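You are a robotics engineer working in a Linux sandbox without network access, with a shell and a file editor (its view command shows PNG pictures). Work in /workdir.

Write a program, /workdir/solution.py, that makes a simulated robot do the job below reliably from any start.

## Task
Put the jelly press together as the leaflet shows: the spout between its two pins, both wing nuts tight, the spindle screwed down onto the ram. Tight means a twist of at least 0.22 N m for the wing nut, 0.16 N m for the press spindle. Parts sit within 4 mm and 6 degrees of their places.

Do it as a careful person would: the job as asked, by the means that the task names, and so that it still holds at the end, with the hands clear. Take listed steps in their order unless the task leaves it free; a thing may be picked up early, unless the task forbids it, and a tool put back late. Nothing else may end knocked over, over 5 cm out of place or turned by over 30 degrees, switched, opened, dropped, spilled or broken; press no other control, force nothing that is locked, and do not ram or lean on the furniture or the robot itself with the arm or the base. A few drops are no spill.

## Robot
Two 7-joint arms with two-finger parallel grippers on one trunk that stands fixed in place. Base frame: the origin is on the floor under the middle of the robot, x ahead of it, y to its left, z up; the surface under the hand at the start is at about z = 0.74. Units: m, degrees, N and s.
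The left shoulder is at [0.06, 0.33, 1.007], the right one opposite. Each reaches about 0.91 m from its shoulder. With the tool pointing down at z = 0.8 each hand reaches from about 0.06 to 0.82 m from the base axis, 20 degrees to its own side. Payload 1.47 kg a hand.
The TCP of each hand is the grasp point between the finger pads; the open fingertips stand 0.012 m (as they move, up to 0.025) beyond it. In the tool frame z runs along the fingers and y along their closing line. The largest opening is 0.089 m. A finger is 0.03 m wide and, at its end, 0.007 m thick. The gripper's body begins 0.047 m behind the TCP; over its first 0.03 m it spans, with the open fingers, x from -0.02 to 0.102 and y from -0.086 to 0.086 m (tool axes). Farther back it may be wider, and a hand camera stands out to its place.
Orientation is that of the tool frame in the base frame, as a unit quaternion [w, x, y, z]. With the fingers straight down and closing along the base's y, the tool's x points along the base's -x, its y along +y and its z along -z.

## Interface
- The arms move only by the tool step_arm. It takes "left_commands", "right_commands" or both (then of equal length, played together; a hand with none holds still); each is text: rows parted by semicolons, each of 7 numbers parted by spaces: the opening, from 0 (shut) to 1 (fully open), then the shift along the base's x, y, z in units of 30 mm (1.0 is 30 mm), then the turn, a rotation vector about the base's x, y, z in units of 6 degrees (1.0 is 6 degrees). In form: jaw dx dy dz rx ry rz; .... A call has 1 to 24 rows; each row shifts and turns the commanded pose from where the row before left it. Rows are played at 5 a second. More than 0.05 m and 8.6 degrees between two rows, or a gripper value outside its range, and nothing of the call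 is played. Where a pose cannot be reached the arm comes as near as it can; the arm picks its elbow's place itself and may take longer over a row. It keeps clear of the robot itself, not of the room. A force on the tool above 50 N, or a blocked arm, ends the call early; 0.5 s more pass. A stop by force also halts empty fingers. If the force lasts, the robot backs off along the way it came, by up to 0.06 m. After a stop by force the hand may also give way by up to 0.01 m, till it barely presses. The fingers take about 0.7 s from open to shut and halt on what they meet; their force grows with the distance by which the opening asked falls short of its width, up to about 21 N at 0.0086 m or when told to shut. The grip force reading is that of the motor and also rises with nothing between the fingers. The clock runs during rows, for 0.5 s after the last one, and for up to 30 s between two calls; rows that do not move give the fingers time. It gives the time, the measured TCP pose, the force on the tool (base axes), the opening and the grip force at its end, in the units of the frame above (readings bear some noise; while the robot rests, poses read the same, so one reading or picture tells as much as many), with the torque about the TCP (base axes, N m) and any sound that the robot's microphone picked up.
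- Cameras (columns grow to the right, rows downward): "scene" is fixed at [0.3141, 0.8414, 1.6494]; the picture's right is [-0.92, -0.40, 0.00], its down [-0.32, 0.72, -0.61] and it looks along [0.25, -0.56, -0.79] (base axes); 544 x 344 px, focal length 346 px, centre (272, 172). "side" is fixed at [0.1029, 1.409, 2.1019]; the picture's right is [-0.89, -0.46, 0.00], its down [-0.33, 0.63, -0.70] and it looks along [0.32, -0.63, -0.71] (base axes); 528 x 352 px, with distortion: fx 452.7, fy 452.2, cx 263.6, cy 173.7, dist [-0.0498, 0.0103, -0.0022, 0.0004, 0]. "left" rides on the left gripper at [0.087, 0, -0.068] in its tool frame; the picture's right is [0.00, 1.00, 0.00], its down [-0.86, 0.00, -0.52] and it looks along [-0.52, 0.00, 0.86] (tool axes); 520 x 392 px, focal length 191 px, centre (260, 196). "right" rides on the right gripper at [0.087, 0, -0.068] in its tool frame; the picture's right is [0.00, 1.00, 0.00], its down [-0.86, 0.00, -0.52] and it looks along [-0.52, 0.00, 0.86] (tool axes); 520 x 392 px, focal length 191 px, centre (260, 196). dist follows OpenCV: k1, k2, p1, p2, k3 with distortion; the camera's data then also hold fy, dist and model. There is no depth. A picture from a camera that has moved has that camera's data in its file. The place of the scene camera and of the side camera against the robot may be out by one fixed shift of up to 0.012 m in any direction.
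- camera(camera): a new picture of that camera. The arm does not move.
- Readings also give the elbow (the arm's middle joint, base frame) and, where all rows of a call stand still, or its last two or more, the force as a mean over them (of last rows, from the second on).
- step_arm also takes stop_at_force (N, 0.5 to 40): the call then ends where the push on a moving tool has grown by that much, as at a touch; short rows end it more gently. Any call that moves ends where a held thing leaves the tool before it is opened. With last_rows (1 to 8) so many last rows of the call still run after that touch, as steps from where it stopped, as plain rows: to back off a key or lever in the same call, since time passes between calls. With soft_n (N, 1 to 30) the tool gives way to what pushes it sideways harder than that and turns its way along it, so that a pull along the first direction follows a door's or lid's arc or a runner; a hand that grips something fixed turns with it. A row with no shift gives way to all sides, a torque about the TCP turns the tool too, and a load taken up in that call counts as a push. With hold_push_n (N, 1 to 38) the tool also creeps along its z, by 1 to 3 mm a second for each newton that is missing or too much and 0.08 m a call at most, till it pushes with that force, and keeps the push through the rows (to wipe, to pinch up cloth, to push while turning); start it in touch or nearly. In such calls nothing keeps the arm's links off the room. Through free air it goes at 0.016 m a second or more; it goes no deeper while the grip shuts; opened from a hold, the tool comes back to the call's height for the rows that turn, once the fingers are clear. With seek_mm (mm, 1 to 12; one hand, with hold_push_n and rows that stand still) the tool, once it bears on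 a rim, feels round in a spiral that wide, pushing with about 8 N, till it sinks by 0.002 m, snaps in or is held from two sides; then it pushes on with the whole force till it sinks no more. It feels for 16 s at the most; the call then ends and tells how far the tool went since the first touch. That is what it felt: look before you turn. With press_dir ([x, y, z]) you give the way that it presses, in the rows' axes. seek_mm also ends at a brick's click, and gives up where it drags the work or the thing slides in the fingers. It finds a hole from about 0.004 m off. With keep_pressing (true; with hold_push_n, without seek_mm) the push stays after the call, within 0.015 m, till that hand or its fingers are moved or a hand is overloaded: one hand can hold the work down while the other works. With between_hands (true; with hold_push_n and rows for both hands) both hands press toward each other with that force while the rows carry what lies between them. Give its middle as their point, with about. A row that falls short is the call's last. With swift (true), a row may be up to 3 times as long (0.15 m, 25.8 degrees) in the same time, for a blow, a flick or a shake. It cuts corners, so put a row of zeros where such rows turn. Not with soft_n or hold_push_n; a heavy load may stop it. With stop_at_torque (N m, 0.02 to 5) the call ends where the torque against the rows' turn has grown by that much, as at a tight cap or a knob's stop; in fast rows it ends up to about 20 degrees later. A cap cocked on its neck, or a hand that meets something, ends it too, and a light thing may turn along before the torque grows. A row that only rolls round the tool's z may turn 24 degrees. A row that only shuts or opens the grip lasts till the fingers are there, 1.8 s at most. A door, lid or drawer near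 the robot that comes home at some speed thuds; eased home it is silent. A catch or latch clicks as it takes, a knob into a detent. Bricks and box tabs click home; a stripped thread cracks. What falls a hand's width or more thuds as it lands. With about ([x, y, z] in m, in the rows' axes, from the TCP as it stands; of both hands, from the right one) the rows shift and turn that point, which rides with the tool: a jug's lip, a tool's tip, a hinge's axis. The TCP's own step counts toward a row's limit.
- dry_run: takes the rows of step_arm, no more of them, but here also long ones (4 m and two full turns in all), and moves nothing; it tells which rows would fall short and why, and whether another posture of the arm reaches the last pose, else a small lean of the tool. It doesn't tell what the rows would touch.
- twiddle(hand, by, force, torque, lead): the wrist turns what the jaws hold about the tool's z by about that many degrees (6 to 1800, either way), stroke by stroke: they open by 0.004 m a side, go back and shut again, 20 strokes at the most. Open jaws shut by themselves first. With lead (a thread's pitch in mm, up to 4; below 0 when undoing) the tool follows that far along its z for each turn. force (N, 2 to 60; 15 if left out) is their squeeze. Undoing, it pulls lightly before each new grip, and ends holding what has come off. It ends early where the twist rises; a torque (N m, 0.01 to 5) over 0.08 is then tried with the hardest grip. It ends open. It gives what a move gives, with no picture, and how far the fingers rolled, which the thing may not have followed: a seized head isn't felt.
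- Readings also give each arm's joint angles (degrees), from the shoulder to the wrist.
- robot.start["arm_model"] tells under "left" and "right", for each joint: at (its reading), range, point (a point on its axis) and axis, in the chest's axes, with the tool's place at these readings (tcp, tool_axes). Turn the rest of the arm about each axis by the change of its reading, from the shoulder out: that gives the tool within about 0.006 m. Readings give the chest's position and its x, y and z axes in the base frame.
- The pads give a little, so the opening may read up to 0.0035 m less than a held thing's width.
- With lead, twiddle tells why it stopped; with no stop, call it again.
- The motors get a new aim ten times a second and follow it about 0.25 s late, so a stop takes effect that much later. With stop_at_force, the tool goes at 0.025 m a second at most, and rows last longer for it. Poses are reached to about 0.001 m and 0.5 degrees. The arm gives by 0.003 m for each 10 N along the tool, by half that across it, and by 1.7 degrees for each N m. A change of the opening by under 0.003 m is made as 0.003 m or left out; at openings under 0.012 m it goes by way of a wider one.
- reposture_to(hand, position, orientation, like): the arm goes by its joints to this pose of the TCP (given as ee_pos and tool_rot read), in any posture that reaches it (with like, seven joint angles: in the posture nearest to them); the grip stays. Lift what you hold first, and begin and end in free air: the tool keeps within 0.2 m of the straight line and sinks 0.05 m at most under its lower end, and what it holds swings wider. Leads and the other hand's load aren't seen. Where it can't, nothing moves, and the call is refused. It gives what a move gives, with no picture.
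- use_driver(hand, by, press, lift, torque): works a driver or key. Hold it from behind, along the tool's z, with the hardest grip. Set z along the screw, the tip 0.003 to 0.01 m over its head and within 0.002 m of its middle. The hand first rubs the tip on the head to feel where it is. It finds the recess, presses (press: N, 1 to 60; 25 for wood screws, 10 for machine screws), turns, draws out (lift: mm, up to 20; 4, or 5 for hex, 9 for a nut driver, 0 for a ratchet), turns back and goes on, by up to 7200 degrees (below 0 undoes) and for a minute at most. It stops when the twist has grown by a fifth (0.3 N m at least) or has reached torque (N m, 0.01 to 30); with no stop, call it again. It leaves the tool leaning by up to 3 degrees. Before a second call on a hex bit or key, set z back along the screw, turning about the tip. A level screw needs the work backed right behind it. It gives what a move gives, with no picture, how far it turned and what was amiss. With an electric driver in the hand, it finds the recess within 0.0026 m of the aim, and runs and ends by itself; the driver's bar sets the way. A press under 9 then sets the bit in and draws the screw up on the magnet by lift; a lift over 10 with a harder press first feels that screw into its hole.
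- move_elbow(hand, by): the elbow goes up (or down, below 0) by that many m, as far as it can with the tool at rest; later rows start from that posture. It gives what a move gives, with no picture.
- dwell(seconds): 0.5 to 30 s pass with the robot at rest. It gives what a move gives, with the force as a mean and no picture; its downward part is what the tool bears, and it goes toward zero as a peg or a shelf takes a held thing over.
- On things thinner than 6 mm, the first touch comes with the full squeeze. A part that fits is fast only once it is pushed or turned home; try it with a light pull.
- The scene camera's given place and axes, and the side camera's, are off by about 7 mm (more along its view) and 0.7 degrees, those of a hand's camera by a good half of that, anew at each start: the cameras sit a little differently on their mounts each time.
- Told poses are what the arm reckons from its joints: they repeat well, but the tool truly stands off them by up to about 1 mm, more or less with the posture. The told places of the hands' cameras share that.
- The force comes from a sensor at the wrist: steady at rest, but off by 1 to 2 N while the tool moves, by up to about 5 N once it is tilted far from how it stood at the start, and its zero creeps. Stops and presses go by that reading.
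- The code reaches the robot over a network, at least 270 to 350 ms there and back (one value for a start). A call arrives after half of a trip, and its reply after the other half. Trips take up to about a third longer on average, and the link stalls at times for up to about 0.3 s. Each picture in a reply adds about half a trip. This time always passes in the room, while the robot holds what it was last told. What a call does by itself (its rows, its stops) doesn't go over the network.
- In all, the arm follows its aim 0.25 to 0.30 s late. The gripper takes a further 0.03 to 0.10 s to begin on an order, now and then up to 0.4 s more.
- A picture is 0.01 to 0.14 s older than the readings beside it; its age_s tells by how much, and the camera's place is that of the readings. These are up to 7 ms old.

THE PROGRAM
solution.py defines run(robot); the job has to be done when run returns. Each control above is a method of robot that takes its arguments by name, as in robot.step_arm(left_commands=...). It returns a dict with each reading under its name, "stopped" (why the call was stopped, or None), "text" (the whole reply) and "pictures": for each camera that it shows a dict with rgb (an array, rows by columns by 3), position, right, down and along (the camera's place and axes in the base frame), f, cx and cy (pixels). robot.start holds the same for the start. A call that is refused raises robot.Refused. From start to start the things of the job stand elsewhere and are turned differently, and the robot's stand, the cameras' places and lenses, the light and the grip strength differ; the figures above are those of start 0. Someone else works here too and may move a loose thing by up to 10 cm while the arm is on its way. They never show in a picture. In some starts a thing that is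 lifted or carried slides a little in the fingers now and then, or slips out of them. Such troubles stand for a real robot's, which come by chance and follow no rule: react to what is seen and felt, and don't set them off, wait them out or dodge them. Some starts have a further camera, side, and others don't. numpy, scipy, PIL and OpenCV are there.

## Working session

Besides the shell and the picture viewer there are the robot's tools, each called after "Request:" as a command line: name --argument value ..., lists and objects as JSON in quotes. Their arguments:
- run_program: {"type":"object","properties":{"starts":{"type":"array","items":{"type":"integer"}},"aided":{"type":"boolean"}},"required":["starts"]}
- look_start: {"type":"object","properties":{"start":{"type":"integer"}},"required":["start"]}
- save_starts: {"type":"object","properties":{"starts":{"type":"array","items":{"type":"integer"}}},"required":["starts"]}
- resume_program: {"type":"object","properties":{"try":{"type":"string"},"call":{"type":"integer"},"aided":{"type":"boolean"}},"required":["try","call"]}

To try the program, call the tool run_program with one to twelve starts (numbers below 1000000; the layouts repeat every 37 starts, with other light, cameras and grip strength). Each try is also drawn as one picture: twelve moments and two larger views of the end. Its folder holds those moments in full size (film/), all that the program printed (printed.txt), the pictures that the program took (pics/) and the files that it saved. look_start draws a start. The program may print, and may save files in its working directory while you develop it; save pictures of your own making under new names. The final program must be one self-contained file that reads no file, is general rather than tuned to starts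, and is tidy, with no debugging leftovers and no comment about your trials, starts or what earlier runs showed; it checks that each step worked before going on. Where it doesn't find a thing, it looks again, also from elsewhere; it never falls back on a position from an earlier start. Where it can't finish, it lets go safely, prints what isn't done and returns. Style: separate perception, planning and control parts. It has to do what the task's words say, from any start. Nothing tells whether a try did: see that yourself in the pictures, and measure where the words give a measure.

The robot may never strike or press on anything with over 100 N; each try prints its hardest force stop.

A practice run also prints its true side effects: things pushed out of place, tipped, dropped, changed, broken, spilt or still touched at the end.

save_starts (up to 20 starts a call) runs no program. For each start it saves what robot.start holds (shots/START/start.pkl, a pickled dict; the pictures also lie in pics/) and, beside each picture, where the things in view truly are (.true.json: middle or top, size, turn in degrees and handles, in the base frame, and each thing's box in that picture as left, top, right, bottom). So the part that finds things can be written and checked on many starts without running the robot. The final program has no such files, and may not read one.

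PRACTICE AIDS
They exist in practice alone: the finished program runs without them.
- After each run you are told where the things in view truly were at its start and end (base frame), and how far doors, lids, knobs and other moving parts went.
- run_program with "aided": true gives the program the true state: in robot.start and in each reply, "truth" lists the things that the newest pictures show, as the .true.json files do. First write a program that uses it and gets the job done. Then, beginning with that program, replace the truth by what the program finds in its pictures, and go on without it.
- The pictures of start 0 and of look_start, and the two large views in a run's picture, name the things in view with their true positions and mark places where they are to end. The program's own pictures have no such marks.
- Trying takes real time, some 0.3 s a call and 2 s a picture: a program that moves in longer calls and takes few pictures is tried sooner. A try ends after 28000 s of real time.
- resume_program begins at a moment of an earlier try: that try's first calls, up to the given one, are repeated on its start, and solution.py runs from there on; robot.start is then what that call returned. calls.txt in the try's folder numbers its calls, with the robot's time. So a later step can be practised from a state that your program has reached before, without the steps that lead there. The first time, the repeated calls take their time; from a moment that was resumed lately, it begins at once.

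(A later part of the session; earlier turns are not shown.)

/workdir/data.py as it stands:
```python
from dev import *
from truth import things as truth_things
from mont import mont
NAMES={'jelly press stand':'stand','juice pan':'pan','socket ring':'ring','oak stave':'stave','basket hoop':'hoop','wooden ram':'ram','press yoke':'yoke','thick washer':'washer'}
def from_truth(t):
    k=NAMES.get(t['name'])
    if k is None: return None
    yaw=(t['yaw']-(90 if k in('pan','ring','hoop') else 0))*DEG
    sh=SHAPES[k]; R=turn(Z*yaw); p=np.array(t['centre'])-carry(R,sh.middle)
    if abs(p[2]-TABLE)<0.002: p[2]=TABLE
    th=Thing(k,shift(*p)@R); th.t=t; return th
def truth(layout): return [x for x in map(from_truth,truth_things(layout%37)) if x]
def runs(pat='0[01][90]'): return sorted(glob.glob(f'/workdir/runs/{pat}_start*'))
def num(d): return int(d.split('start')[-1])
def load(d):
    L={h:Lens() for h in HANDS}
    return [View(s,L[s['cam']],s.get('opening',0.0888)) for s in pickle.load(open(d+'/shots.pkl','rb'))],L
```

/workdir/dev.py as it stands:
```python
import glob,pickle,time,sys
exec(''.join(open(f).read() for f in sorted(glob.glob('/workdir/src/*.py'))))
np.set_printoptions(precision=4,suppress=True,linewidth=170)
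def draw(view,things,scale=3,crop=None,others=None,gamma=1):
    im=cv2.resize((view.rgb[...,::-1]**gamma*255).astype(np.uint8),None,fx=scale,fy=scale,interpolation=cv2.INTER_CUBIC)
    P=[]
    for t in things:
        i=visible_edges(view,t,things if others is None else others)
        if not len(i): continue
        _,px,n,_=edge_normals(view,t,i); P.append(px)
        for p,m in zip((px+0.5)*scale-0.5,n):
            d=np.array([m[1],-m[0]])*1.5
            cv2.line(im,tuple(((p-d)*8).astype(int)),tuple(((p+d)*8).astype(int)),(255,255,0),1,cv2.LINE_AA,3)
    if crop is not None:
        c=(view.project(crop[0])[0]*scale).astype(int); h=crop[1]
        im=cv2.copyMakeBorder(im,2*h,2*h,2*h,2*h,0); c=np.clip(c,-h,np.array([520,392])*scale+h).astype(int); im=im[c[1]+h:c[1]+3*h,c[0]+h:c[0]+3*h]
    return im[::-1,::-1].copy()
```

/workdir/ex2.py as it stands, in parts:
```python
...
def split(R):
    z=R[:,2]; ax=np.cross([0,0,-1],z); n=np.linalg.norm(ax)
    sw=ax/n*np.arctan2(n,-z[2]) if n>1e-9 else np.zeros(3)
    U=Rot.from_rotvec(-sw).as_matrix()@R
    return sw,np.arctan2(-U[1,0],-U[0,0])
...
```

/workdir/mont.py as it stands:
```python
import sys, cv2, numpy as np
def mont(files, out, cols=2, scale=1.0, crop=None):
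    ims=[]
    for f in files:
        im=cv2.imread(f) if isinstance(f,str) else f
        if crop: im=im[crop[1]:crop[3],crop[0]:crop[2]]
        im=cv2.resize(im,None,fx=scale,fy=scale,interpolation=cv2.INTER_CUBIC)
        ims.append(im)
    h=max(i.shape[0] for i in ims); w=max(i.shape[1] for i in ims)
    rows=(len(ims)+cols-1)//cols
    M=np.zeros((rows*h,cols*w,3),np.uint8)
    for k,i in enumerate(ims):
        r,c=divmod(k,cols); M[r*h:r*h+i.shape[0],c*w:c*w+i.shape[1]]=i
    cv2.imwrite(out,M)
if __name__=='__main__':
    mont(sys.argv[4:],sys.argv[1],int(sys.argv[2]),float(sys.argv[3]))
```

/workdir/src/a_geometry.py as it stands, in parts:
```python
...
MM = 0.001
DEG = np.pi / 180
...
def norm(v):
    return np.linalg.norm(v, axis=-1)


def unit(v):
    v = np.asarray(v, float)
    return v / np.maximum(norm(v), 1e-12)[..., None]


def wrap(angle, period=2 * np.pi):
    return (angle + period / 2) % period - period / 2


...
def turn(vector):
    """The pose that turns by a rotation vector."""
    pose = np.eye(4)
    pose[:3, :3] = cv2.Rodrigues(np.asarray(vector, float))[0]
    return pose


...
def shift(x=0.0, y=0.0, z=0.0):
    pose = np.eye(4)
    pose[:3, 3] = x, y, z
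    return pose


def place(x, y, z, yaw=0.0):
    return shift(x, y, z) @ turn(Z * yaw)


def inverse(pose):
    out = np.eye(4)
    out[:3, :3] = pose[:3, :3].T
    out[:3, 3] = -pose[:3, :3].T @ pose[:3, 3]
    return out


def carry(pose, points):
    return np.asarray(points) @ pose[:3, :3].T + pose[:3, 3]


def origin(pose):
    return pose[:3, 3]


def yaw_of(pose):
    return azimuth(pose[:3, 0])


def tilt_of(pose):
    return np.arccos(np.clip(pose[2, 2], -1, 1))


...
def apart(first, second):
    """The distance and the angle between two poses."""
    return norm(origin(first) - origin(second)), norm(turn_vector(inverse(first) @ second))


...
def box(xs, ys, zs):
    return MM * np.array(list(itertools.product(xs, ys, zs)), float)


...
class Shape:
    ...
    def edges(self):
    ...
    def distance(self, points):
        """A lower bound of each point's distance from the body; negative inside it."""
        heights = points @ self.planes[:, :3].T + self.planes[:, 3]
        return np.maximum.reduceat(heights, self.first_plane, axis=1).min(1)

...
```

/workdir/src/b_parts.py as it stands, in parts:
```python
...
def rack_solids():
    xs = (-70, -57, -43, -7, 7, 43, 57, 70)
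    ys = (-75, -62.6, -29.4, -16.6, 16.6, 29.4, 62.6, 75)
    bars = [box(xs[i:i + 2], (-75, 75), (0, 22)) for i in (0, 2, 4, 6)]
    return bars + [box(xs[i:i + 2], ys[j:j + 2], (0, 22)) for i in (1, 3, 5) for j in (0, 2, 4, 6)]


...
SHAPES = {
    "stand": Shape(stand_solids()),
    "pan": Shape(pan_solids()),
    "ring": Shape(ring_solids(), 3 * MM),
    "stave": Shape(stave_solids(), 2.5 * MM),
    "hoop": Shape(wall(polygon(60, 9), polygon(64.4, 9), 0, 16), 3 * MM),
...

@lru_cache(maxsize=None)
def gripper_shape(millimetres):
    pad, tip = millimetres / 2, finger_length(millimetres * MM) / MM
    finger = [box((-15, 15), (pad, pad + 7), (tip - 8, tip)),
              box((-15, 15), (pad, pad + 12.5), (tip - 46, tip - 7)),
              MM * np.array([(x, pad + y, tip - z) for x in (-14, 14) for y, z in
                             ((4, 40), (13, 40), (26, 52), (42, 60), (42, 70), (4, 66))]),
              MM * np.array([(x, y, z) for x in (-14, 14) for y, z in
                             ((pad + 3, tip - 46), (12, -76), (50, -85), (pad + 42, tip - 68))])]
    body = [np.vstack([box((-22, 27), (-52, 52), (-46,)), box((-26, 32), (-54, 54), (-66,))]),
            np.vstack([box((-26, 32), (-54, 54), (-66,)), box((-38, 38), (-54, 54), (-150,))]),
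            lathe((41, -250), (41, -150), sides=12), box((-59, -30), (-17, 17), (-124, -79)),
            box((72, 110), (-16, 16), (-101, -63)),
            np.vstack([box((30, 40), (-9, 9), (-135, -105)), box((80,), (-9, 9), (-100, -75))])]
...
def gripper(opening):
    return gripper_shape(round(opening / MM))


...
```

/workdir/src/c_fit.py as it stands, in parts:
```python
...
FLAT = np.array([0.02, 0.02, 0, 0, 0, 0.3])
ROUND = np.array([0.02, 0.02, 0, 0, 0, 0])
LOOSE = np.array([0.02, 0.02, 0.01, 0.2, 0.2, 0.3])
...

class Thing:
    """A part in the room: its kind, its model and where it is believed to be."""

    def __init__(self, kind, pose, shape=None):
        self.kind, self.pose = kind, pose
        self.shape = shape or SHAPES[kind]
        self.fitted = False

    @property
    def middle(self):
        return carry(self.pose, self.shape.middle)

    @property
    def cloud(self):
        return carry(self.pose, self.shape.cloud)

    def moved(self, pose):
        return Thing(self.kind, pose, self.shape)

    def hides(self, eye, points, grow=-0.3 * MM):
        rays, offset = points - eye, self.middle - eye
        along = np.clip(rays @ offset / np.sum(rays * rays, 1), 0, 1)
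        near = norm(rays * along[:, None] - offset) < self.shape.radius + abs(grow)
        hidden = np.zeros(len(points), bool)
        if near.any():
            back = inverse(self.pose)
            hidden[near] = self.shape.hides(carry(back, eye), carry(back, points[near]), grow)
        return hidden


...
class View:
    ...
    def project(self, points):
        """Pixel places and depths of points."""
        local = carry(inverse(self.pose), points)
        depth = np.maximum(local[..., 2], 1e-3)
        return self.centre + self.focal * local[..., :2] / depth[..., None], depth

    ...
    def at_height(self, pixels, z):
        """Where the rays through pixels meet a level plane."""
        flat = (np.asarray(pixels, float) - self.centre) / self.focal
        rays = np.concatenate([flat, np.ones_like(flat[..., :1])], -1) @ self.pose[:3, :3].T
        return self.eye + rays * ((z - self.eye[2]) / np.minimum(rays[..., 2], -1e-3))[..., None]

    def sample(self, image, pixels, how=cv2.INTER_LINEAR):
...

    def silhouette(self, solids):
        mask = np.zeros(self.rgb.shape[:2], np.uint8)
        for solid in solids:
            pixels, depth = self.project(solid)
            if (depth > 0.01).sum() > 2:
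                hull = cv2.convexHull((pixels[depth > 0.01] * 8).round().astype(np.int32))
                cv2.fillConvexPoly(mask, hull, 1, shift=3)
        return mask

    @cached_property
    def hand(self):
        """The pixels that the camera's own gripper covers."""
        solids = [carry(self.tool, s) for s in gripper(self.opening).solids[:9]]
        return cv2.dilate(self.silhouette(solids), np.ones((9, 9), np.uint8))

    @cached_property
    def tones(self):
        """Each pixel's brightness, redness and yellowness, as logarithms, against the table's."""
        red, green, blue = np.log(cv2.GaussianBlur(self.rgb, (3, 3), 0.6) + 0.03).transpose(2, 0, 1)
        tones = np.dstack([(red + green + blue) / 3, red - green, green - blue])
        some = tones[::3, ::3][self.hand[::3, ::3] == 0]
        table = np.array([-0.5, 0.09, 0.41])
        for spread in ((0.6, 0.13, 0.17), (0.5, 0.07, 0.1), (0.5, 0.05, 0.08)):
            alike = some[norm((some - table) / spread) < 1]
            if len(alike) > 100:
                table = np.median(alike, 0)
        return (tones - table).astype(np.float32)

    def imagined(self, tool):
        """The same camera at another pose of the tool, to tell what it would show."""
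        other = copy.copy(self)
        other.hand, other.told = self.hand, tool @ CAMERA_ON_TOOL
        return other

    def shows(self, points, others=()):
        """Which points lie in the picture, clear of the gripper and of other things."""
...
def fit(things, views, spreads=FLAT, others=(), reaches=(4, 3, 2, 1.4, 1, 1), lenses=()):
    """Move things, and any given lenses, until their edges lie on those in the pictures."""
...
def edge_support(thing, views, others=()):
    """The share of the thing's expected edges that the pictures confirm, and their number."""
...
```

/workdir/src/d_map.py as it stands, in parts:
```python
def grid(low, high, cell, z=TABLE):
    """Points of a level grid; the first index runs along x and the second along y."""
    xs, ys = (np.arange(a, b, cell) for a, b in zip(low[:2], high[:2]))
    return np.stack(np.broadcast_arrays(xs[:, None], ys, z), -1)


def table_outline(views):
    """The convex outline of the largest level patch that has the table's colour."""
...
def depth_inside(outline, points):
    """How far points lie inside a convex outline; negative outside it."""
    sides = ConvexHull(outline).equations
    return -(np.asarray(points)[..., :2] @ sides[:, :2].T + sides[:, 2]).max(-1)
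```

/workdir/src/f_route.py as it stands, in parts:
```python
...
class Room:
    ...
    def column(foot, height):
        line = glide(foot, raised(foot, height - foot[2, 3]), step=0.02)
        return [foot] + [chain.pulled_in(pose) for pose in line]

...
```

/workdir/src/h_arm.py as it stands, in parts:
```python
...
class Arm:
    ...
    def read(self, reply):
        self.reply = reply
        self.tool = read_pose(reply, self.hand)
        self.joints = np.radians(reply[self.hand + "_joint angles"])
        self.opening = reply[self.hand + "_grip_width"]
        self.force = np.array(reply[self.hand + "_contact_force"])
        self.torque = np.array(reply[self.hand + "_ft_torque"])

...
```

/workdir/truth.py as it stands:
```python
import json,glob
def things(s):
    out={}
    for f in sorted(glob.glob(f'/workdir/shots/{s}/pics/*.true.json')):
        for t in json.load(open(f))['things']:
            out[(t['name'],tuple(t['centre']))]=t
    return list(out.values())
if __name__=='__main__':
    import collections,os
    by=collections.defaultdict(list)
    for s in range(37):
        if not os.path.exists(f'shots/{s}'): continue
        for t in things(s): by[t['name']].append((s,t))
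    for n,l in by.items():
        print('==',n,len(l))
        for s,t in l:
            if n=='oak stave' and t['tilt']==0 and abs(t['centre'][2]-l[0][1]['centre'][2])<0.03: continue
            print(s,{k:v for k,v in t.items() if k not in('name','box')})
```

```bash
cd /workdir; python - <<'E'
s=open('src/c_fit.py').read()
s=s.replace('''class Thing:''','''# How each paint looks against the table: the mean and spread of its brightness; then for redness
# and for yellowness the value at the table's brightness, its slope with brightness, its spread.
PALETTE = {
    "table": (0.0, 0.25, 0.0, -0.07, 0.018, -0.01, -0.22, 0.04),
    "green": (-0.55, 0.45, -0.29, 0.35, 0.11, -0.22, -0.29, 0.05),
    "white": (0.33, 0.22, -0.04, -0.07, 0.025, -0.27, -0.19, 0.045),
    "grey": (-0.6, 0.55, -0.09, 0.02, 0.04, -0.375, -0.04, 0.06),
    "black": (-1.8, 0.45, -0.09, 0.0, 0.035, -0.38, 0.0, 0.05),
    "oak": (-0.8, 0.48, 0.12, -0.12, 0.036, -0.025, -0.27, 0.056),
    "walnut": (-0.9, 0.42, 0.17, -0.13, 0.04, -0.2, -0.2, 0.06),
    "red": (-1.2, 0.53, 0.13, -0.515, 0.1, -0.14, -0.18, 0.08),
}


class Thing:''')
s=s.replace('''    def imagined(''','''    @cached_property
    def paints(self):
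        """For each paint, how likely each pixel is to show it."""
        light, red, yellow = self.tones.transpose(2, 0, 1)
        noise = 1 + 0.5 * np.minimum(light, 0) ** 2
        odds = {}
        for name, (mean, spread, *lines) in PALETTE.items():
            square = ((light - mean) / spread) ** 2
            for tone, (at, slope, width) in zip((red, yellow), (lines[:3], lines[3:])):
                square += ((tone - at - slope * light) / (width * noise)) ** 2
            odds[name] = (1 + square / 8) ** -5.5 / (spread * lines[2] * lines[5] * noise ** 2)
        total = sum(odds.values()) + 2
        return {name: (value / total).astype(np.float32) for name, value in odds.items()}

    def imagined(''')
open('src/c_fit.py','w').write(s)
E
cat > t6.py <<'E'
from data import *
COL=dict(table=(90,190,190),green=(0,200,0),white=(255,255,255),grey=(200,120,60),black=(80,0,0),oak=(0,140,255),walnut=(160,0,160),red=(0,0,255),brass=(255,255,0))
def painted(v): return sum(p[...,None]*COL[k] for k,p in v.paints.items()).astype(np.uint8)[::-1,::-1]
def raw(v): return (v.rgb[::-1,::-1,::-1]*255).astype(np.uint8)
if __name__=='__main__':
  ims=[]
  for n in (126,137,114,145):
    V,L=load([d for d in runs() if num(d)==n][0])
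    v=min(V,key=lambda v:norm(v.at_height(v.centre-[0,50],0.74)-[0.55,-0.15,0.74])); t=time.time(); v.paints; print(time.time()-t)
    ims+=[raw(v),painted(v)]
  mont(ims,'v/a.png',4,0.95)
E
python t6.py
```

```text
0.019843578338623047
0.013875484466552734
0.013537406921386719
0.013923883438110352
```

View /workdir/v/a.png

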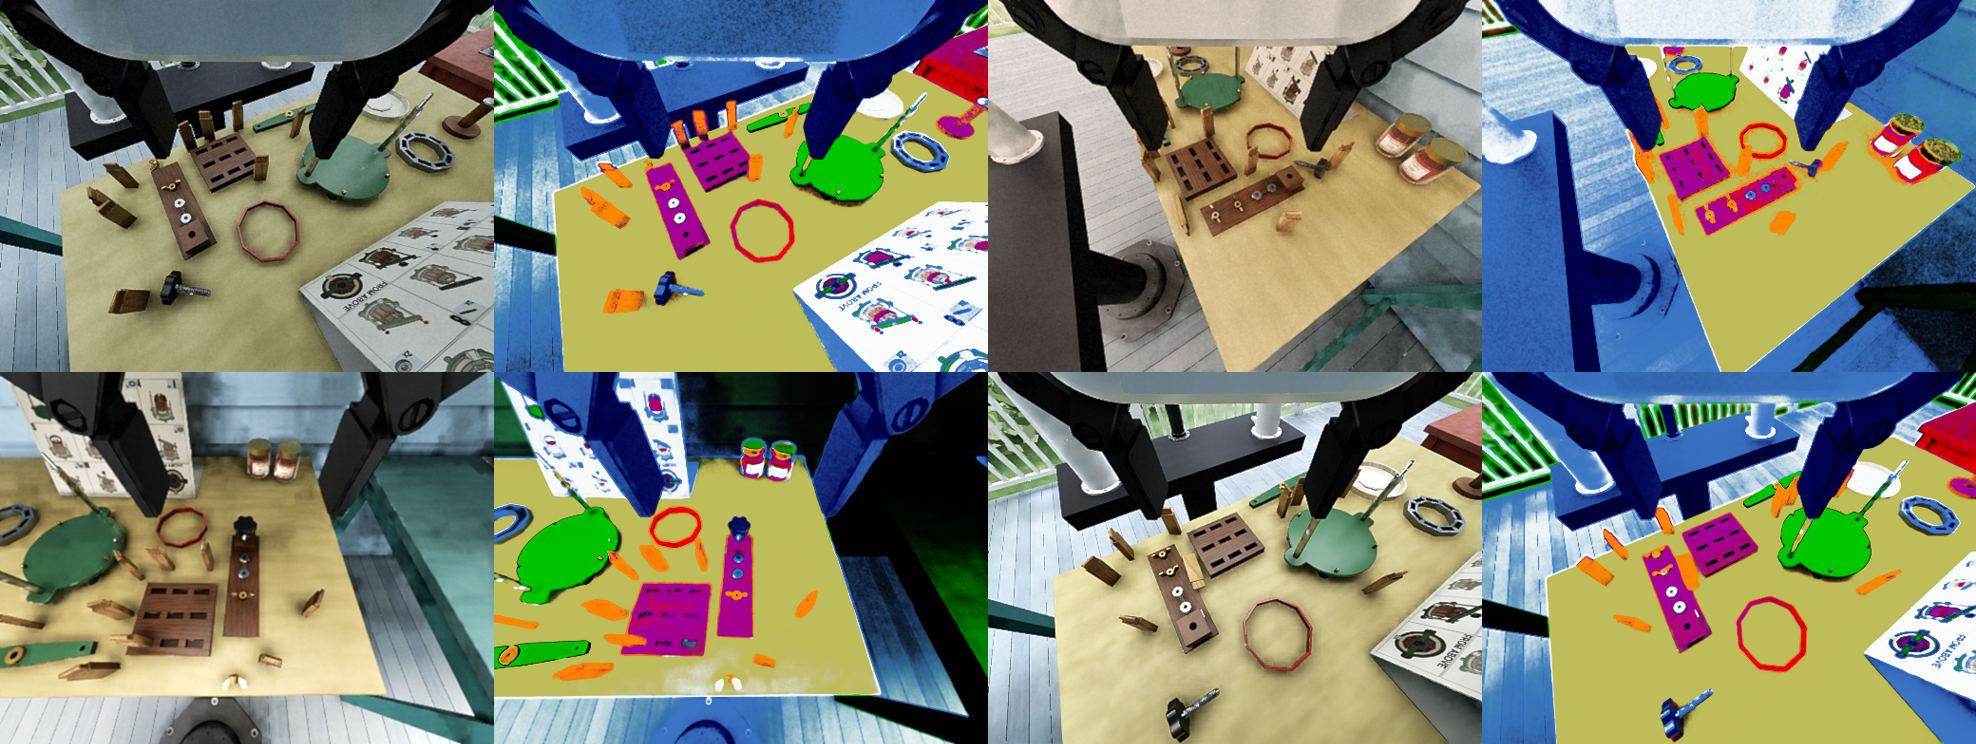

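```bash
cd /workdir; python - <<'E'
s=open('src/c_fit.py').read()
a=s.index('    def silhouette(self, solids):'); b=s.index('    @cached_property\n    def hand')
s=s[:a]+'''    def silhouette(self, solids, pose):
        mask = np.zeros(self.rgb.shape[:2], np.uint8)
        pixels, depth = self.project(carry(pose, np.vstack(solids)))
        pixels = np.c_[(pixels * 8).round(), depth > 0.01].astype(np.int32)
        for corners in np.split(pixels, np.cumsum([len(s) for s in solids[:-1]])):
            corners = corners[corners[:, 2] > 0, :2]
            if len(corners) > 2:
                cv2.fillConvexPoly(mask, cv2.convexHull(corners), 1, shift=3)
        return mask

    def covered(self, things, margin=1):
        """The pixels that things cover, with a margin in pixels."""
        mask = np.zeros(self.rgb.shape[:2], np.uint8)
        for thing in things:
            mask |= self.silhouette(thing.shape.solids, thing.pose)
        return cv2.dilate(mask, np.ones((2 * margin + 1,) * 2, np.uint8))

'''+s[b:]
s=s.replace('''        solids = [carry(self.tool, s) for s in gripper(self.opening).solids[:9]]
        return cv2.dilate(self.silhouette(solids), np.ones((9, 9), np.uint8))''','''        mask = self.silhouette(gripper(self.opening).solids[:9], self.tool)
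        return cv2.dilate(mask, np.ones((9, 9), np.uint8))''')
open('src/c_fit.py','w').write(s)
s=open('src/b_parts.py').read()
s=s.replace('''    return bars + [box(xs[i:i + 2], ys[j:j + 2], (0, 22)) for i in (1, 3, 5) for j in (0, 2, 4, 6)]''','''    webs = [box(xs[i:i + 2], ys[j:j + 2], (0, 22)) for i in (1, 3, 5) for j in (0, 2, 4, 6)]
    return bars + webs + [box((-69, 69), (-74, 74), (0, 8))]''')
open('src/b_parts.py','w').write(s)
E
cat > src/e_search.py <<'E'


# =============================================================================================
# Perception: searching for parts
# =============================================================================================

# How many there are of a kind; its paints; how many turns about its z leave it the same (0 if it
# is round); how it can lie besides standing; and on what heights above the table it may rest.
Kind = namedtuple("Kind", "count paints symmetry lying heights")
LOW, ANY = (0,), (0, 0.008, 0.016, 0.024, 0.036)
KINDS = {
    "stand": Kind(1, ("green",), 1, (), LOW),
    "pan": Kind(1, ("white",), 1, (), LOW),
    "ring": Kind(1, ("grey", "black"), 9, (), LOW),
    "hoop": Kind(1, ("red",), 9, (), LOW),
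    "yoke": Kind(1, ("green",), 2, (), LOW),
    "rack": Kind(1, ("walnut",), 2, (), LOW),
    "board": Kind(1, ("walnut",), 1, (), LOW),
    "ram": Kind(1, ("walnut",), 0, (X * 112 * DEG,), LOW),
    "stave": Kind(9, ("oak",), 2, (X * 90 * DEG, Y * 90 * DEG), ANY),
    "spindle": Kind(1, ("black", "grey"), 6, (X * 72.5 * DEG,), (0, 0.011)),
    "washer": Kind(2, ("white", "grey"), 0, (), ANY),
    "nut": Kind(2, ("oak", "white"), 2, (X * 102 * DEG,), ANY),
}


def resting(shape, vector):
    """The pose in which a turned body rests on z = 0 with its middle over the origin."""
    pose = turn(vector)
    x, y, _ = carry(pose, shape.middle) if norm(vector) else np.zeros(3)
    return shift(-x, -y, -carry(pose, shape.corners)[:, 2].min()) @ pose


def painted(view, kind):
    return sum(view.paints[name] for name in KINDS[kind].paints)


def best_views(views, point, count):
    showing = [view for view in views if view.shows(point + 0.02 * np.array([X, Y, -X, -Y])).any()]
    return sorted(showing, key=lambda view: norm(view.eye - point))[:count]


def evidence(views, images, masks, cells, levels, cell):
    """For a stack of level grids, the mean over the views of what they show at each cell."""
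    sums = np.zeros((levels, *cells.shape[:2], 2), np.float32)
    for view, image, mask in zip(views, images, masks):
        pair = np.dstack([image, np.ones_like(image)]) * (mask == 0)[..., None]
        weight = (view.project(cells)[1] > 0.1) * (0.4 / norm(cells - view.eye)) ** 2
        weight = np.repeat(weight[..., None], 2, -1).astype(np.float32)
        lens = np.array([[view.focal, 0, view.centre[0]], [0, view.focal, view.centre[1]],
                         [0, 0, 1]]) @ view.pose[:3, :3].T
        for level in range(levels):
            plane = np.c_[cell * Y, cell * X, cells[0, 0] + level * cell * Z - view.eye]
            sums[level] += weight * cv2.warpPerspective(
                pair, lens @ plane, cells.shape[1::-1],
                flags=cv2.INTER_LINEAR | cv2.WARP_INVERSE_MAP)
    return sums[..., 0] / (sums[..., 1] + 0.3)


def likely_poses(kind, views, known, region, cell):
    """Poses within a convex region at which the kind's paints fill its model, best first."""
    shape, (_, paints, symmetry, lying, heights) = SHAPES[kind], KINDS[kind]
    border = shape.radius + 0.03
    cells = grid(region.min(0) - border, region.max(0) + border, cell)
    alike = [thing for thing in known if set(paints) & set(KINDS[thing.kind].paints)]
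    top = max(heights) + (2 * shape.radius if lying else shape.high[2])
    volume = evidence(views, [painted(view, kind) for view in views],
                      [view.covered(alike) | view.hand for view in views],
                      cells, int(min(top, 0.105) / cell) + 3, cell)
    inside = depth_inside(region, cells) > 0
    nearest = ndimage.distance_transform_edt((volume.max(0) < 0.35) | ~inside) * cell
    middles = np.argwhere(inside & (nearest < max(shape.distance(shape.middle[None])[0], 0) + 0.01))
    if not len(middles):
        return []
    count = int(np.clip(shape.radius / MM * 2, 60, 200))
    faces, normals = (column[:count] for column in shape.faces)
    halo = faces + 2 * cell * normals
    halo = halo[shape.distance(halo) > 1.4 * cell]
    probes = np.vstack([faces - MM * normals, halo])
    weights = np.r_[np.full(count, 1 / count), np.full(len(halo), -0.5 / len(halo))]
    strides = np.array(volume.strides)[[1, 2, 0]] // volume.itemsize
    found = []
    for vector in (np.zeros(3), *lying):
        period = 2 * np.pi / (1 if norm(vector) else symmetry or np.inf)
        steps = max(1, int(np.ceil(period / min(15 * DEG, 1.6 * cell / shape.radius))))
        for height, k in itertools.product(heights, range(steps)):
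            pose = place(0, 0, height, period * k / steps) @ resting(shape, vector)
            spots = np.round(carry(pose, probes) / cell).astype(int)
            spots[:, 2] = np.clip(spots[:, 2], 0, len(volume) - 1)
            scores = volume.ravel()[(middles @ strides[:2])[:, None] + spots @ strides] @ weights
            for _ in range(KINDS[kind].count + 2):
                i = scores.argmax()
                if scores[i] < 0.12:
                    break
                found.append((scores[i], shift(*cells[tuple(middles[i])]) @ pose))
                scores[np.abs(middles - middles[i]).max(1) * cell < 0.016] = 0
    return [pose for _, pose in sorted(found, key=lambda pair: -pair[0])]


def paint_share(thing, views, others):
    """The share of the thing's expected surface that shows its paints."""
    faces, normals = (column[:300] for column in thing.shape.faces)
    points, normals = carry(thing.pose, faces), normals @ thing.pose[:3, :3].T
    marks = [np.zeros(3)]
    for view in views:
        front = points[np.sum(unit(view.eye - points) * normals, 1) > 0.3]
        shown = front[view.shows(front, [other for other in others if other is not thing])]
        marks.append(view.sample(painted(view, thing.kind), view.project(shown)[0]))
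    return np.concatenate(marks).mean()


def merit(thing, views, others):
    return edge_support(thing, views, others)[0] * np.sqrt(paint_share(thing, views, others))


def search(kind, views, known, region, wanted, cell=4 * MM):
    """Up to so many more things of a kind, each fitted to the pictures and confirmed by them."""
    found = []
    poses = likely_poses(kind, views, known, region, cell)
    for _ in range(wanted + 3):
        if not poses:
            break
        middle = carry(poses[0], SHAPES[kind].middle)
        near = [norm(carry(pose, SHAPES[kind].middle) - middle) < 0.02 for pose in poses]
        rivals = []
        for pose in itertools.compress(poses, near):
            if len(rivals) < 4 and all(apart(pose, other.pose)[1] > 25 * DEG for other in rivals):
                rivals.append(Thing(kind, pose))
        poses = [pose for pose, gone in zip(poses, near) if not gone]
        close = best_views(views, middle, 6)
        for thing in rivals:
            fit([thing], close, freedom(thing), known + found, (3, 2, 1.4, 1))
            thing.merit = merit(thing, close, known + found)
        best = max(rivals, key=lambda thing: thing.merit)
        found.append(best)
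        poses = [pose for pose in poses if not overlap(Thing(kind, pose), best)]
    return sorted(found, key=lambda thing: -thing.merit)


def freedom(thing):
    if tilt_of(thing.pose) > 10 * DEG:
        return LOOSE
    spread = FLAT if KINDS[thing.kind].symmetry else ROUND
    return spread + (0, 0, 0.005 * (len(KINDS[thing.kind].heights) > 1), 0, 0, 0)


def overlap(first, second):
    if norm(first.middle - second.middle) > first.shape.radius + second.shape.radius:
        return False
    points = carry(inverse(second.pose) @ first.pose, first.shape.faces.points[:60])
    return np.mean(second.shape.distance(points) < 1.5 * MM) > 0.25
E
cat > t7.py <<'E'
from data import *
F=pickle.load(open('t3.pkl','rb')); out={}
for d in runs():
    if len(sys.argv)>1 and str(num(d)) not in sys.argv[1:]: continue
    V,L=load(d); o=table_outline(V); T=truth(num(d)); K=[]; txt=[]
    for kind in KINDS:
        if kind=='stave': fit(K,V,[freedom(t) for t in K],lenses=list(L.values()))
        t0=time.time(); n=KINDS[kind].count
        R=search(kind,V,K,o,n,3*MM if kind in('nut','washer') else 4*MM); K+=R[:n]
        def err(t):
            c=[x for x in T if x.kind==kind]
            if not c or kind=='washer': return ''
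            x=min(c,key=lambda x:norm(x.middle-t.middle)); sy=KINDS[kind].symmetry
            e=norm(x.middle-t.middle)*1e3; a=wrap(yaw_of(t.pose)-yaw_of(x.pose),2*np.pi/sy)/DEG if sy and x.t['tilt']==0 else 0
            return '!(%.0f,%.0f)'%(e,a) if e>3 or abs(a)>3.5 else ''
        txt.append('%s %s|%s'%(kind[:3],' '.join('%.0f'%(t.merit*100)+err(t)+('L%.0f'%(tilt_of(t.pose)/DEG) if tilt_of(t.pose)>.1 else '') for t in R[:n]),'%.0f'%(R[n].merit*100) if len(R)>n else '')+(' %.1fs'%(time.time()-t0) if time.time()-t0>3 else ''))
    print(num(d),' '.join(txt)); out[d]=({h:l.error for h,l in L.items()},[(t.kind,t.pose) for t in K])
    sys.stdout.flush()
if len(sys.argv)==1: pickle.dump(out,open('t7.pkl','wb'))
E
time python t7.py
```

```text
111 sta 28!(12,1)| 3.9s pan 48| rin 42!(3,13)| hoo 36|13 yok 48!(5,1)|10 rac 44| boa 41|17 ram 49!(4,0)|17 sta 69 68 68 64 63 62 59 56 51!(2,8)|24 5.7s spi 70|25 was 79 74|35 nut 36 36L93|32 3.5s
125 sta 20!(10,-173)| 4.0s pan 37|13 rin 34!(1,-9)| hoo 37!(5,2)| yok 35!(17,0)|8 rac 51| boa 39|9 ram 29|10 sta 55 55 52 52 50 50 49 47 47|22 5.2s spi 63|13 was 74 63|26 nut 30L93 30L92|25 3.9s
113 sta 26!(10,174)| pan 41| rin 36!(2,11)| hoo 30!(3,1)| yok 22!(30,2)|15 rac 36| boa 30|14 ram 27!(8,0)|24 sta 58 52 47!(9,2) 43!(9,0) 32!(12,-26) 30!(9,-1) 23!(36,-39) 20!(36,-77) 19!(25,87)|18 4.3s spi 28L77|28 was 55 40|35 nut 34L104 32L106|32 3.3s
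114 sta 28!(10,-177)| pan 33!(6,-2)| rin 32!(1,-7)| hoo 24!(8,-13)| yok 15!(34,2)|11 rac 31| boa 35|13 ram 37!(4,0)|14 sta 48!(3,-1) 45 38!(3,1) 35!(4,1) 33!(2,4) 29!(2,-21) 28!(2,-27) 25!(36,4) 24!(24,53)|22 4.2s spi 54|23 was 33 26|25 nut 31L104 27|26
117 sta 30!(11,5)| 3.6s pan 54| rin 49!(3,10)| hoo 38!(6,-0)| yok 51|15 rac 37| boa 33|10 ram 50!(5,0)|16 sta 61 53 53!(1,-4) 50 48L90 43 43 42!(4,1) 28|25 4.6s spi 27L77|11 was 65 63|32 nut 34 33L95|33
119 sta 28!(11,4)| pan 45!(5,2)| rin 41!(6,11)| hoo 29!(9,0)| yok 27!(23,0)|19 rac 41| boa 36|12 ram 45!(6,0)|16 sta 56!(4,-1) 54 51!(4,5) 49!(3,1) 48!(3,1) 44!(5,0)L88 44!(3,-9) 44!(4,19) 42!(5,4)|28 4.8s spi 36L74|23 was 59 53|28 nut 37L100 30L104|29 3.3s
123 sta 20!(11,-10)| pan 43|20 rin 34!(4,18)| hoo 29!(5,-10)| yok 35!(16,-1)|8 rac 38| boa 26|10 ram 35|12 sta 60 56 51 50 49!(1,-4) 46 44 21!(36,-25) 20!(37,5)|17 5.2s spi 61|21 was 71 65|34 nut 32 30|29 3.8s
126 sta 21!(10,-177)| 3.1s pan 13!(533,-148)| rin 23!(5,-10)| hoo 23!(4,-5)| yok 15!(70,2)|7 rac 31| boa 31|15 ram 6!(49,0)L112|6 sta 62 61 58 57 49 38!(2,-6) 33!(7,-6) 22!(29,-47)L91 21!(26,56)|20 4.6s spi 33L76|17 was 77 75|12 nut 32L99 19|16 4.1s
134 sta 27!(11,5)| 3.6s pan 36| rin 35!(6,10)| hoo 28!(5,7)| yok 31!(9,0)|7 rac 32| boa 37|10 ram 18!(6,0)|10 sta 65L90 65 64 60 57 55 53 51 36!(8,2)|23 5.9s spi 43L78|23 was 73 72|39 nut 41 33|32 4.6s
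137 sta 25!(11,4)| 4.3s pan 22!(7,0)|15 rin 28!(4,0)| hoo 27| yok 19!(18,-0)|8 rac 37| boa 40|10 ram 22|10 sta 45 43 41 40!(4,0)L93 36!(4,-10) 34!(2,-9) 34!(4,-2) 33 29!(4,-1)|23 6.5s spi 15|10 was 65 62|24 nut 31 24L101|24 5.0s
142 sta 25!(10,6)| 4.0s pan 28!(3,20)|20 rin 36!(3,6)| hoo 31!(5,-3)| yok 28!(23,1)|9 rac 42| boa 34|14 ram 41!(6,0)|17 sta 52!(3,6) 48!(2,-9) 46 46!(3,1) 44 44!(5,-1) 43 26!(24,-38) 25!(23,-37)|22 6.1s spi 52|23 was 61 32|31 nut 31L105 30L98|28 4.3s
143 sta 24!(13,175)| 3.2s pan 54| rin 45!(4,12)| hoo 43!(5,2)| yok 46!(10,0)|13 rac 54| boa 46|18 ram 53|16 sta 71 69 69 68 66 65 58 51!(4,0)L94 37!(18,0)L96|33 5.6s spi 40L73|26 was 76 46|34 nut 36 34|32 3.6s
145 sta 24!(13,177)| 3.2s pan 32|22 rin 34!(6,-9)| hoo 42!(3,3)|11 yok 37!(16,-0)|9 rac 50| boa 52|14 ram 20!(8,0)|11 sta 68 67 65 65L88 64 63 63 62 57|29 5.8s spi 33L75|16 was 78 78|32 nut 32 31L96|29 3.9s
147 sta 24!(13,-7)| pan 52| rin 50!(4,0)| hoo 29!(4,0)| yok 28!(26,-0)|9 rac 33| boa 35|13 ram 37!(3,0)|12 sta 59L90 56 54!(2,-4) 53 53!(5,0) 52 48 41 33!(29,0)L90|29 5.1s spi 35L74|30 was 68 67|31 nut 33 28L100|25 3.1s
real	5m26.034s
user	8m19.779s
sys	0m12.140s
```

```bash
cd /workdir; cat > t8.py <<'E'
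from data import *
F=pickle.load(open('t3.pkl','rb'))
d=[d for d in runs() if num(d)==145][0]
V,L=load(d); o=table_outline(V); T=truth(num(d))
for kind in('stand','yoke','ring'):
    P=likely_poses(kind,V,[],o,0.004); t=[x for x in T if x.kind==kind][0]
    print(kind,[((origin(p)-origin(t.pose))[:2]*1e3).round().tolist()+[round(wrap(yaw_of(p)-yaw_of(t.pose))/DEG)] for p in P[:8]])
cells=grid((0.25,-0.45),(0.9,0.8),0.004); ims=[]
for kind,lv in(('stand',(2,7)),('stave',(3,15))):
    vol=evidence(V,[painted(v,kind) for v in V],[v.hand for v in V],cells,20,0.004)
    ims+=[cv2.cvtColor((vol[k][::-1,::-1]*255).astype(np.uint8),cv2.COLOR_GRAY2BGR) for k in lv]
mont(ims,'v/a.png',2,2.5)
E
python t8.py
```

```text
stand [[5.0, 7.0, 177], [5.0, -5.0, -10], [9.0, -1.0, -3], [5.0, -1.0, -8], [9.0, 7.0, -1], [5.0, 7.0, 174], [1.0, -5.0, -174], [5.0, -1.0, -13]]
yoke [[235.0, -28.0, -178], [235.0, -28.0, 180], [231.0, -28.0, 177], [231.0, -28.0, 174], [3.0, -16.0, 180], [239.0, -28.0, -175], [227.0, -32.0, 171], [247.0, -32.0, 174]]
ring [[-2.0, 1.0, -169], [-2.0, 1.0, -151], [2.0, 1.0, -147], [2.0, 1.0, -160], [-2.0, 1.0, -138], [2.0, 1.0, -156], [2.0, 1.0, -142], [2.0, 1.0, -165]]
```

View /workdir/v/a.png

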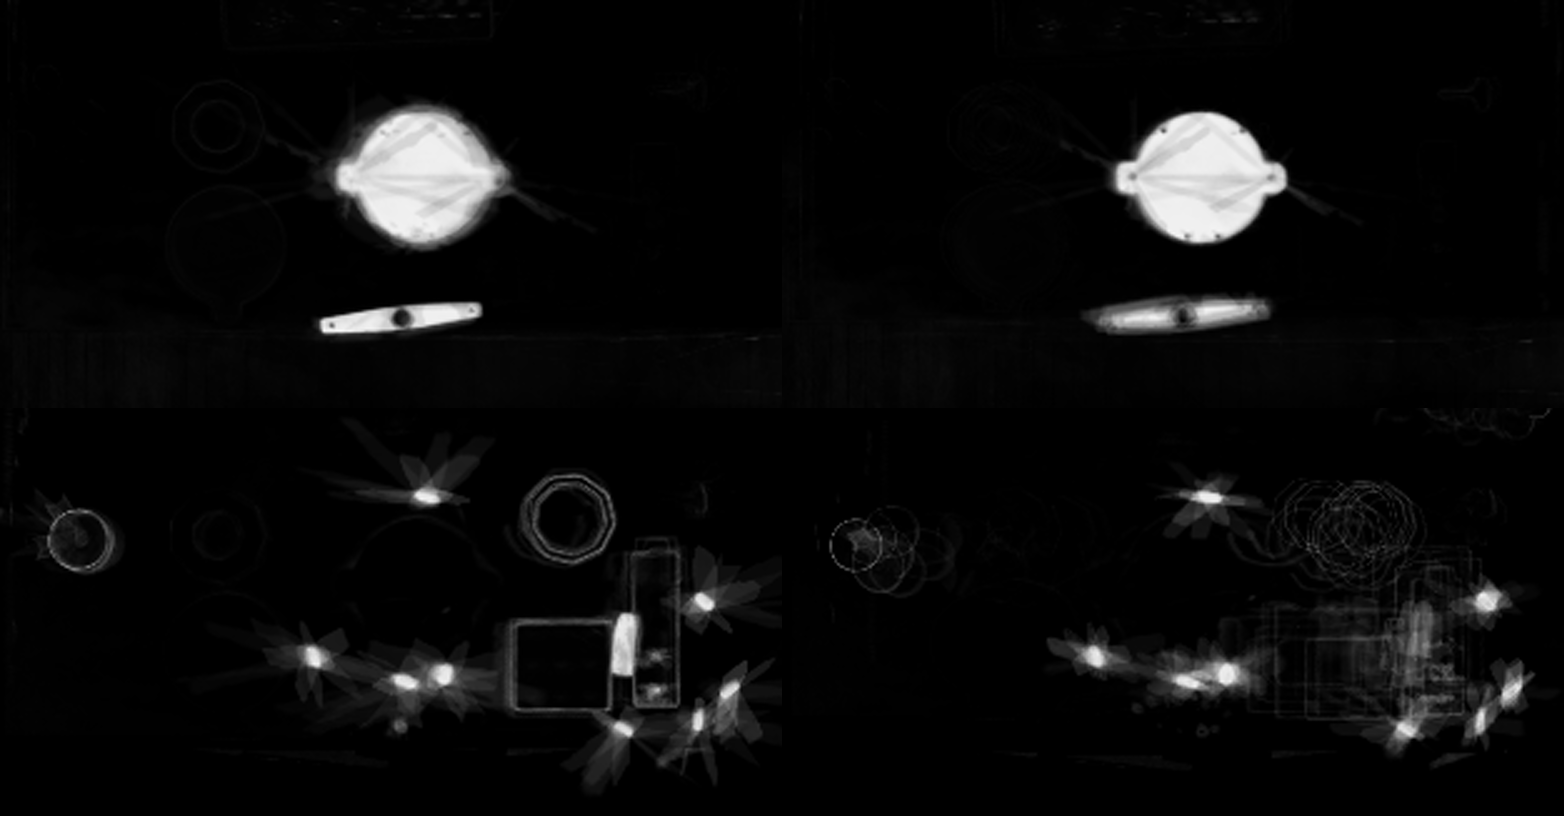

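```bash
cd /workdir; python - <<'E'
s=open('src/e_search.py').read()
a=s.index('    count = int(np.clip(shape.radius / MM * 2'); b=s.index('    strides = ')
s=s[:a]+'''    probes, weights = probes_of(kind, cell)
'''+s[b:]
s=s.replace('''def likely_poses(''','''@lru_cache(maxsize=None)
def probes_of(kind, cell):
    """Points just inside a model's edges, which count for it, and just outside, which don't."""
    shape = SHAPES[kind]
    outward = unit(shape.edges.first + shape.edges.second)
    inner, outer = (shape.edges.points + k * outward for k in (-0.6 * cell, 1.6 * cell))
    inner, outer = inner[shape.distance(inner) < 0.3 * MM], outer[shape.distance(outer) > cell]
    count = int(np.clip(shape.radius / MM * 2, 50, 250))
    inner, outer = (p[np.linspace(0, len(p) - 1, count).astype(int)] for p in (inner, outer))
    return np.vstack([inner, outer]), np.repeat([1, -0.7], count).astype(np.float32) / count


def likely_poses(''')
s=s.replace("[0], 0) + 0.01))","[0], 0) + 0.016))")
s=s.replace("if scores[i] < 0.12:","if scores[i] < 0.08:")
s=s.replace("known + found, (3, 2, 1.4, 1))","known + found, (4, 2.8, 2, 1.4, 1, 1))")
open('src/e_search.py','w').write(s)
s=open('t7.py').read()
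s=s.replace("    for kind in KINDS:\n        if kind=='stave': fit(K,V,[freedom(t) for t in K],lenses=list(L.values()))\n","""    for kind in('stand','yoke','ring','rack'): K+=search(kind,V,K,o,1)[:1]
    fit(K,V,lenses=list(L.values())); K=[]
    for kind in KINDS:
        if kind=='stave': fit(K,V,[freedom(t) for t in K],lenses=list(L.values()),reaches=(2,1.4,1))
""")
open('t7.py','w').write(s)
E
export OMP_NUM_THREADS=1 OPENBLAS_NUM_THREADS=1; python -m cProfile -s tottime t7.py 126 145 2>&1 | head -40 | cut -c1-250
```

```text
126 sta 21!(10,5)|6 3.9s pan 14!(546,-92)| rin 23!(5,11)| hoo 36| yok 14!(77,-1)|10 rac 50|16 boa 58|18 ram 6!(46,0)L112|5 sta 63 63 61 60 49 39!(2,-6) 35!(7,-6) 23!(24,-44)L88 23!(23,-54)|19 7.3s spi 32L76|17 was 80 77|33 nut 30L94 27L102|17 4.4s
145 sta 26!(10,-8)|10 4.5s pan 41|23 rin 40!(3,12)| hoo 55|11 yok 52!(7,0)|8 rac 70| boa 58|21 ram 10!(28,0)|10 sta 68 67 66L88 66 66 63 63 62 58|25 7.3s spi 34L78|24 was 78 78|37 nut 36L93 35L109|32 4.4s
         13909350 function calls (13893145 primitive calls) in 70.341 seconds

   Ordered by: internal time

   ncalls  tottime  percall  cumtime  percall filename:lineno(function)
       32   26.149    0.817   37.480    1.171 <string>:758(likely_poses)
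    54234    6.589    0.000    6.589    0.000 {remap}
     7860    5.764    0.001    5.764    0.001 {warpPerspective}
   768997    4.851    0.000    4.851    0.000 {method 'reduce' of 'numpy.ufunc' objects}
    14273    2.932    0.000   14.562    0.001 <string>:585(find_edges)
    72546    2.679    0.000    2.679    0.000 {method 'reduceat' of 'numpy.ufunc' objects}
   669561    2.264    0.000    2.330    0.000 <string>:82(carry)
    16940    1.892    0.000    4.354    0.000 <string>:209(hides)
    57092    1.575    0.000    8.528    0.000 <string>:590(<genexpr>)
   438269    1.386    0.000    4.215    0.000 _linalg.py:2623(norm)
       32    1.134    0.035    9.000    0.281 <string>:729(evidence)
    84912    1.084    0.000    4.828    0.000 <string>:432(hides)
    41101    1.060    0.000    1.989    0.000 <string>:473(project)
     9537    0.564    0.000    6.065    0.001 <string>:558(shows)
      312    0.467    0.001   22.222    0.071 <string>:612(fit)
   100661    0.431    0.000    0.663    0.000 <string>:75(inverse)
    14273    0.333    0.000    1.780    0.000 <string>:576(edge_normals)
   438269    0.323    0.000    4.581    0.000 <string>:28(norm)
   141310    0.308    0.000    2.916    0.000 <string>:840(overlap)
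16655/16625    0.306    0.000    9.283    0.001 {built-in method builtins.sum}
   146985    0.290    0.000    0.395    0.000 _twodim_base_impl.py:176(eye)
       32    0.271    0.008   66.086    2.065 <string>:809(search)
    54234    0.270    0.000    7.141    0.000 <string>:492(sample)
   103300    0.263    0.000    0.302    0.000 _methods.py:98(_clip)
       30    0.254    0.008    0.286    0.010 <string>:538(paints)
    14273    0.254    0.000    0.616    0.000 <string>:479(slopes)
    38666    0.249    0.000    0.777    0.000 <string>:199(distance)
  1241018    0.248    0.000    0.248    0.000 {built-in method numpy.asarray}
    13794    0.219    0.000    0.689    0.000 numeric.py:1556(cross)
    53125    0.219    0.000    1.541    0.000 _methods.py:117(_mean)
   161025    0.202    0.000    0.202    0.000 <string>:465(pose)
    35800    0.201    0.000    0.201    0.000 {method 'argmax' of 'numpy.ndarray' objects}
   306582    0.191    0.000    0.191    0.000 {built-in method numpy.zeros}
```

```bash
cd /workdir; python - <<'E'
s=open('src/e_search.py').read()
s=s.replace('''    pose = turn(vector)
    x, y, _ = carry(pose, shape.middle) if norm(vector) else np.zeros(3)
    return shift(-x, -y, -carry(pose, shape.corners)[:, 2].min()) @ pose
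''','''    pose = turn(vector)
    x, y, _ = carry(pose, shape.middle)
    return shift(-x, -y, -carry(pose, shape.corners)[:, 2].min()) @ pose if norm(vector) else pose
''')
s=s.replace('''"ram": Kind(1, ("walnut",)''','''"ram": Kind(1, ("walnut", "oak")''')
s=s.replace('''all(apart(pose, other.pose)[1] > 25 * DEG for other in rivals):''','''all(apart(pose, other.pose)[1] > distinct for other in rivals):''')
s=s.replace('''    poses = likely_poses(kind, views, known, region, cell)
''','''    poses = likely_poses(kind, views, known, region, cell)
    distinct = (9 if KINDS[kind].symmetry == 9 else 25) * DEG
''')
open('src/e_search.py','w').write(s)
E
cat > t8.py <<'E'
from data import *
d=[d for d in runs() if num(d)==126][0]
V,L=load(d); o=table_outline(V); T=truth(num(d)); K=[]
for kind in('stand','yoke','ring','pan','ram'):
    P=likely_poses(kind,V,K,o,0.004); t=[x for x in T if x.kind==kind][0]; K.append(t)
    print(kind,[((origin(p)-origin(t.pose))[:2]*1e3).round().tolist()+[round(wrap(yaw_of(p)-yaw_of(t.pose))/DEG)] for p in P[:8]])
cells=grid((0.25,-0.45),(0.9,0.8),0.004); ims=[]
for kind,lv in(('yoke',(3,)),('pan',(3,)),('stave',(3,15))):
    vol=evidence(V,[painted(v,kind) for v in V],[v.hand for v in V],cells,20,0.004)
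    ims+=[cv2.cvtColor((vol[k][::-1,::-1]*255).astype(np.uint8),cv2.COLOR_GRAY2BGR) for k in lv]
for im in ims: cv2.polylines(im,[np.c_[(0.8-o[:,1])/0.004,(0.9-o[:,0])/0.004].astype(np.int32)],True,(0,0,255))
mont(ims,'v/a.png',2,2.5)
E
python t8.py
```

```text
stand [[1.0, -1.0, -177], [1.0, -1.0, 3], [1.0, 3.0, 6], [1.0, 3.0, -174], [1.0, 3.0, 8], [-3.0, 3.0, -172], [1.0, 7.0, 10], [-3.0, -5.0, -179]]
yoke [[0.0, -79.0, 179], [0.0, -79.0, -175], [-8.0, -99.0, 176], [8.0, -59.0, -172], [8.0, -59.0, -175], [-8.0, -99.0, 174], [8.0, -59.0, -178], [4.0, -75.0, -172]]
ring [[0.0, 5.0, -179], [0.0, 1.0, -175], [0.0, 5.0, -157], [0.0, 1.0, -148], [0.0, 5.0, -170], [0.0, 5.0, -143], [0.0, 5.0, -166], [0.0, 5.0, -161]]
pan [[450.0, -339.0, -1], [446.0, -323.0, 2], [446.0, -323.0, -1], [454.0, -307.0, -8], [446.0, -331.0, 9], [450.0, -339.0, 2], [446.0, -327.0, -21], [446.0, -331.0, 5]]
ram [[-250.0, -668.0, -63], [-246.0, -669.0, -68], [-258.0, -667.0, -58], [-239.0, -667.0, -74], [-221.0, -715.0, 136], [-275.0, -666.0, -47], [-225.0, -719.0, 130], [-202.0, -664.0, -63]]
```

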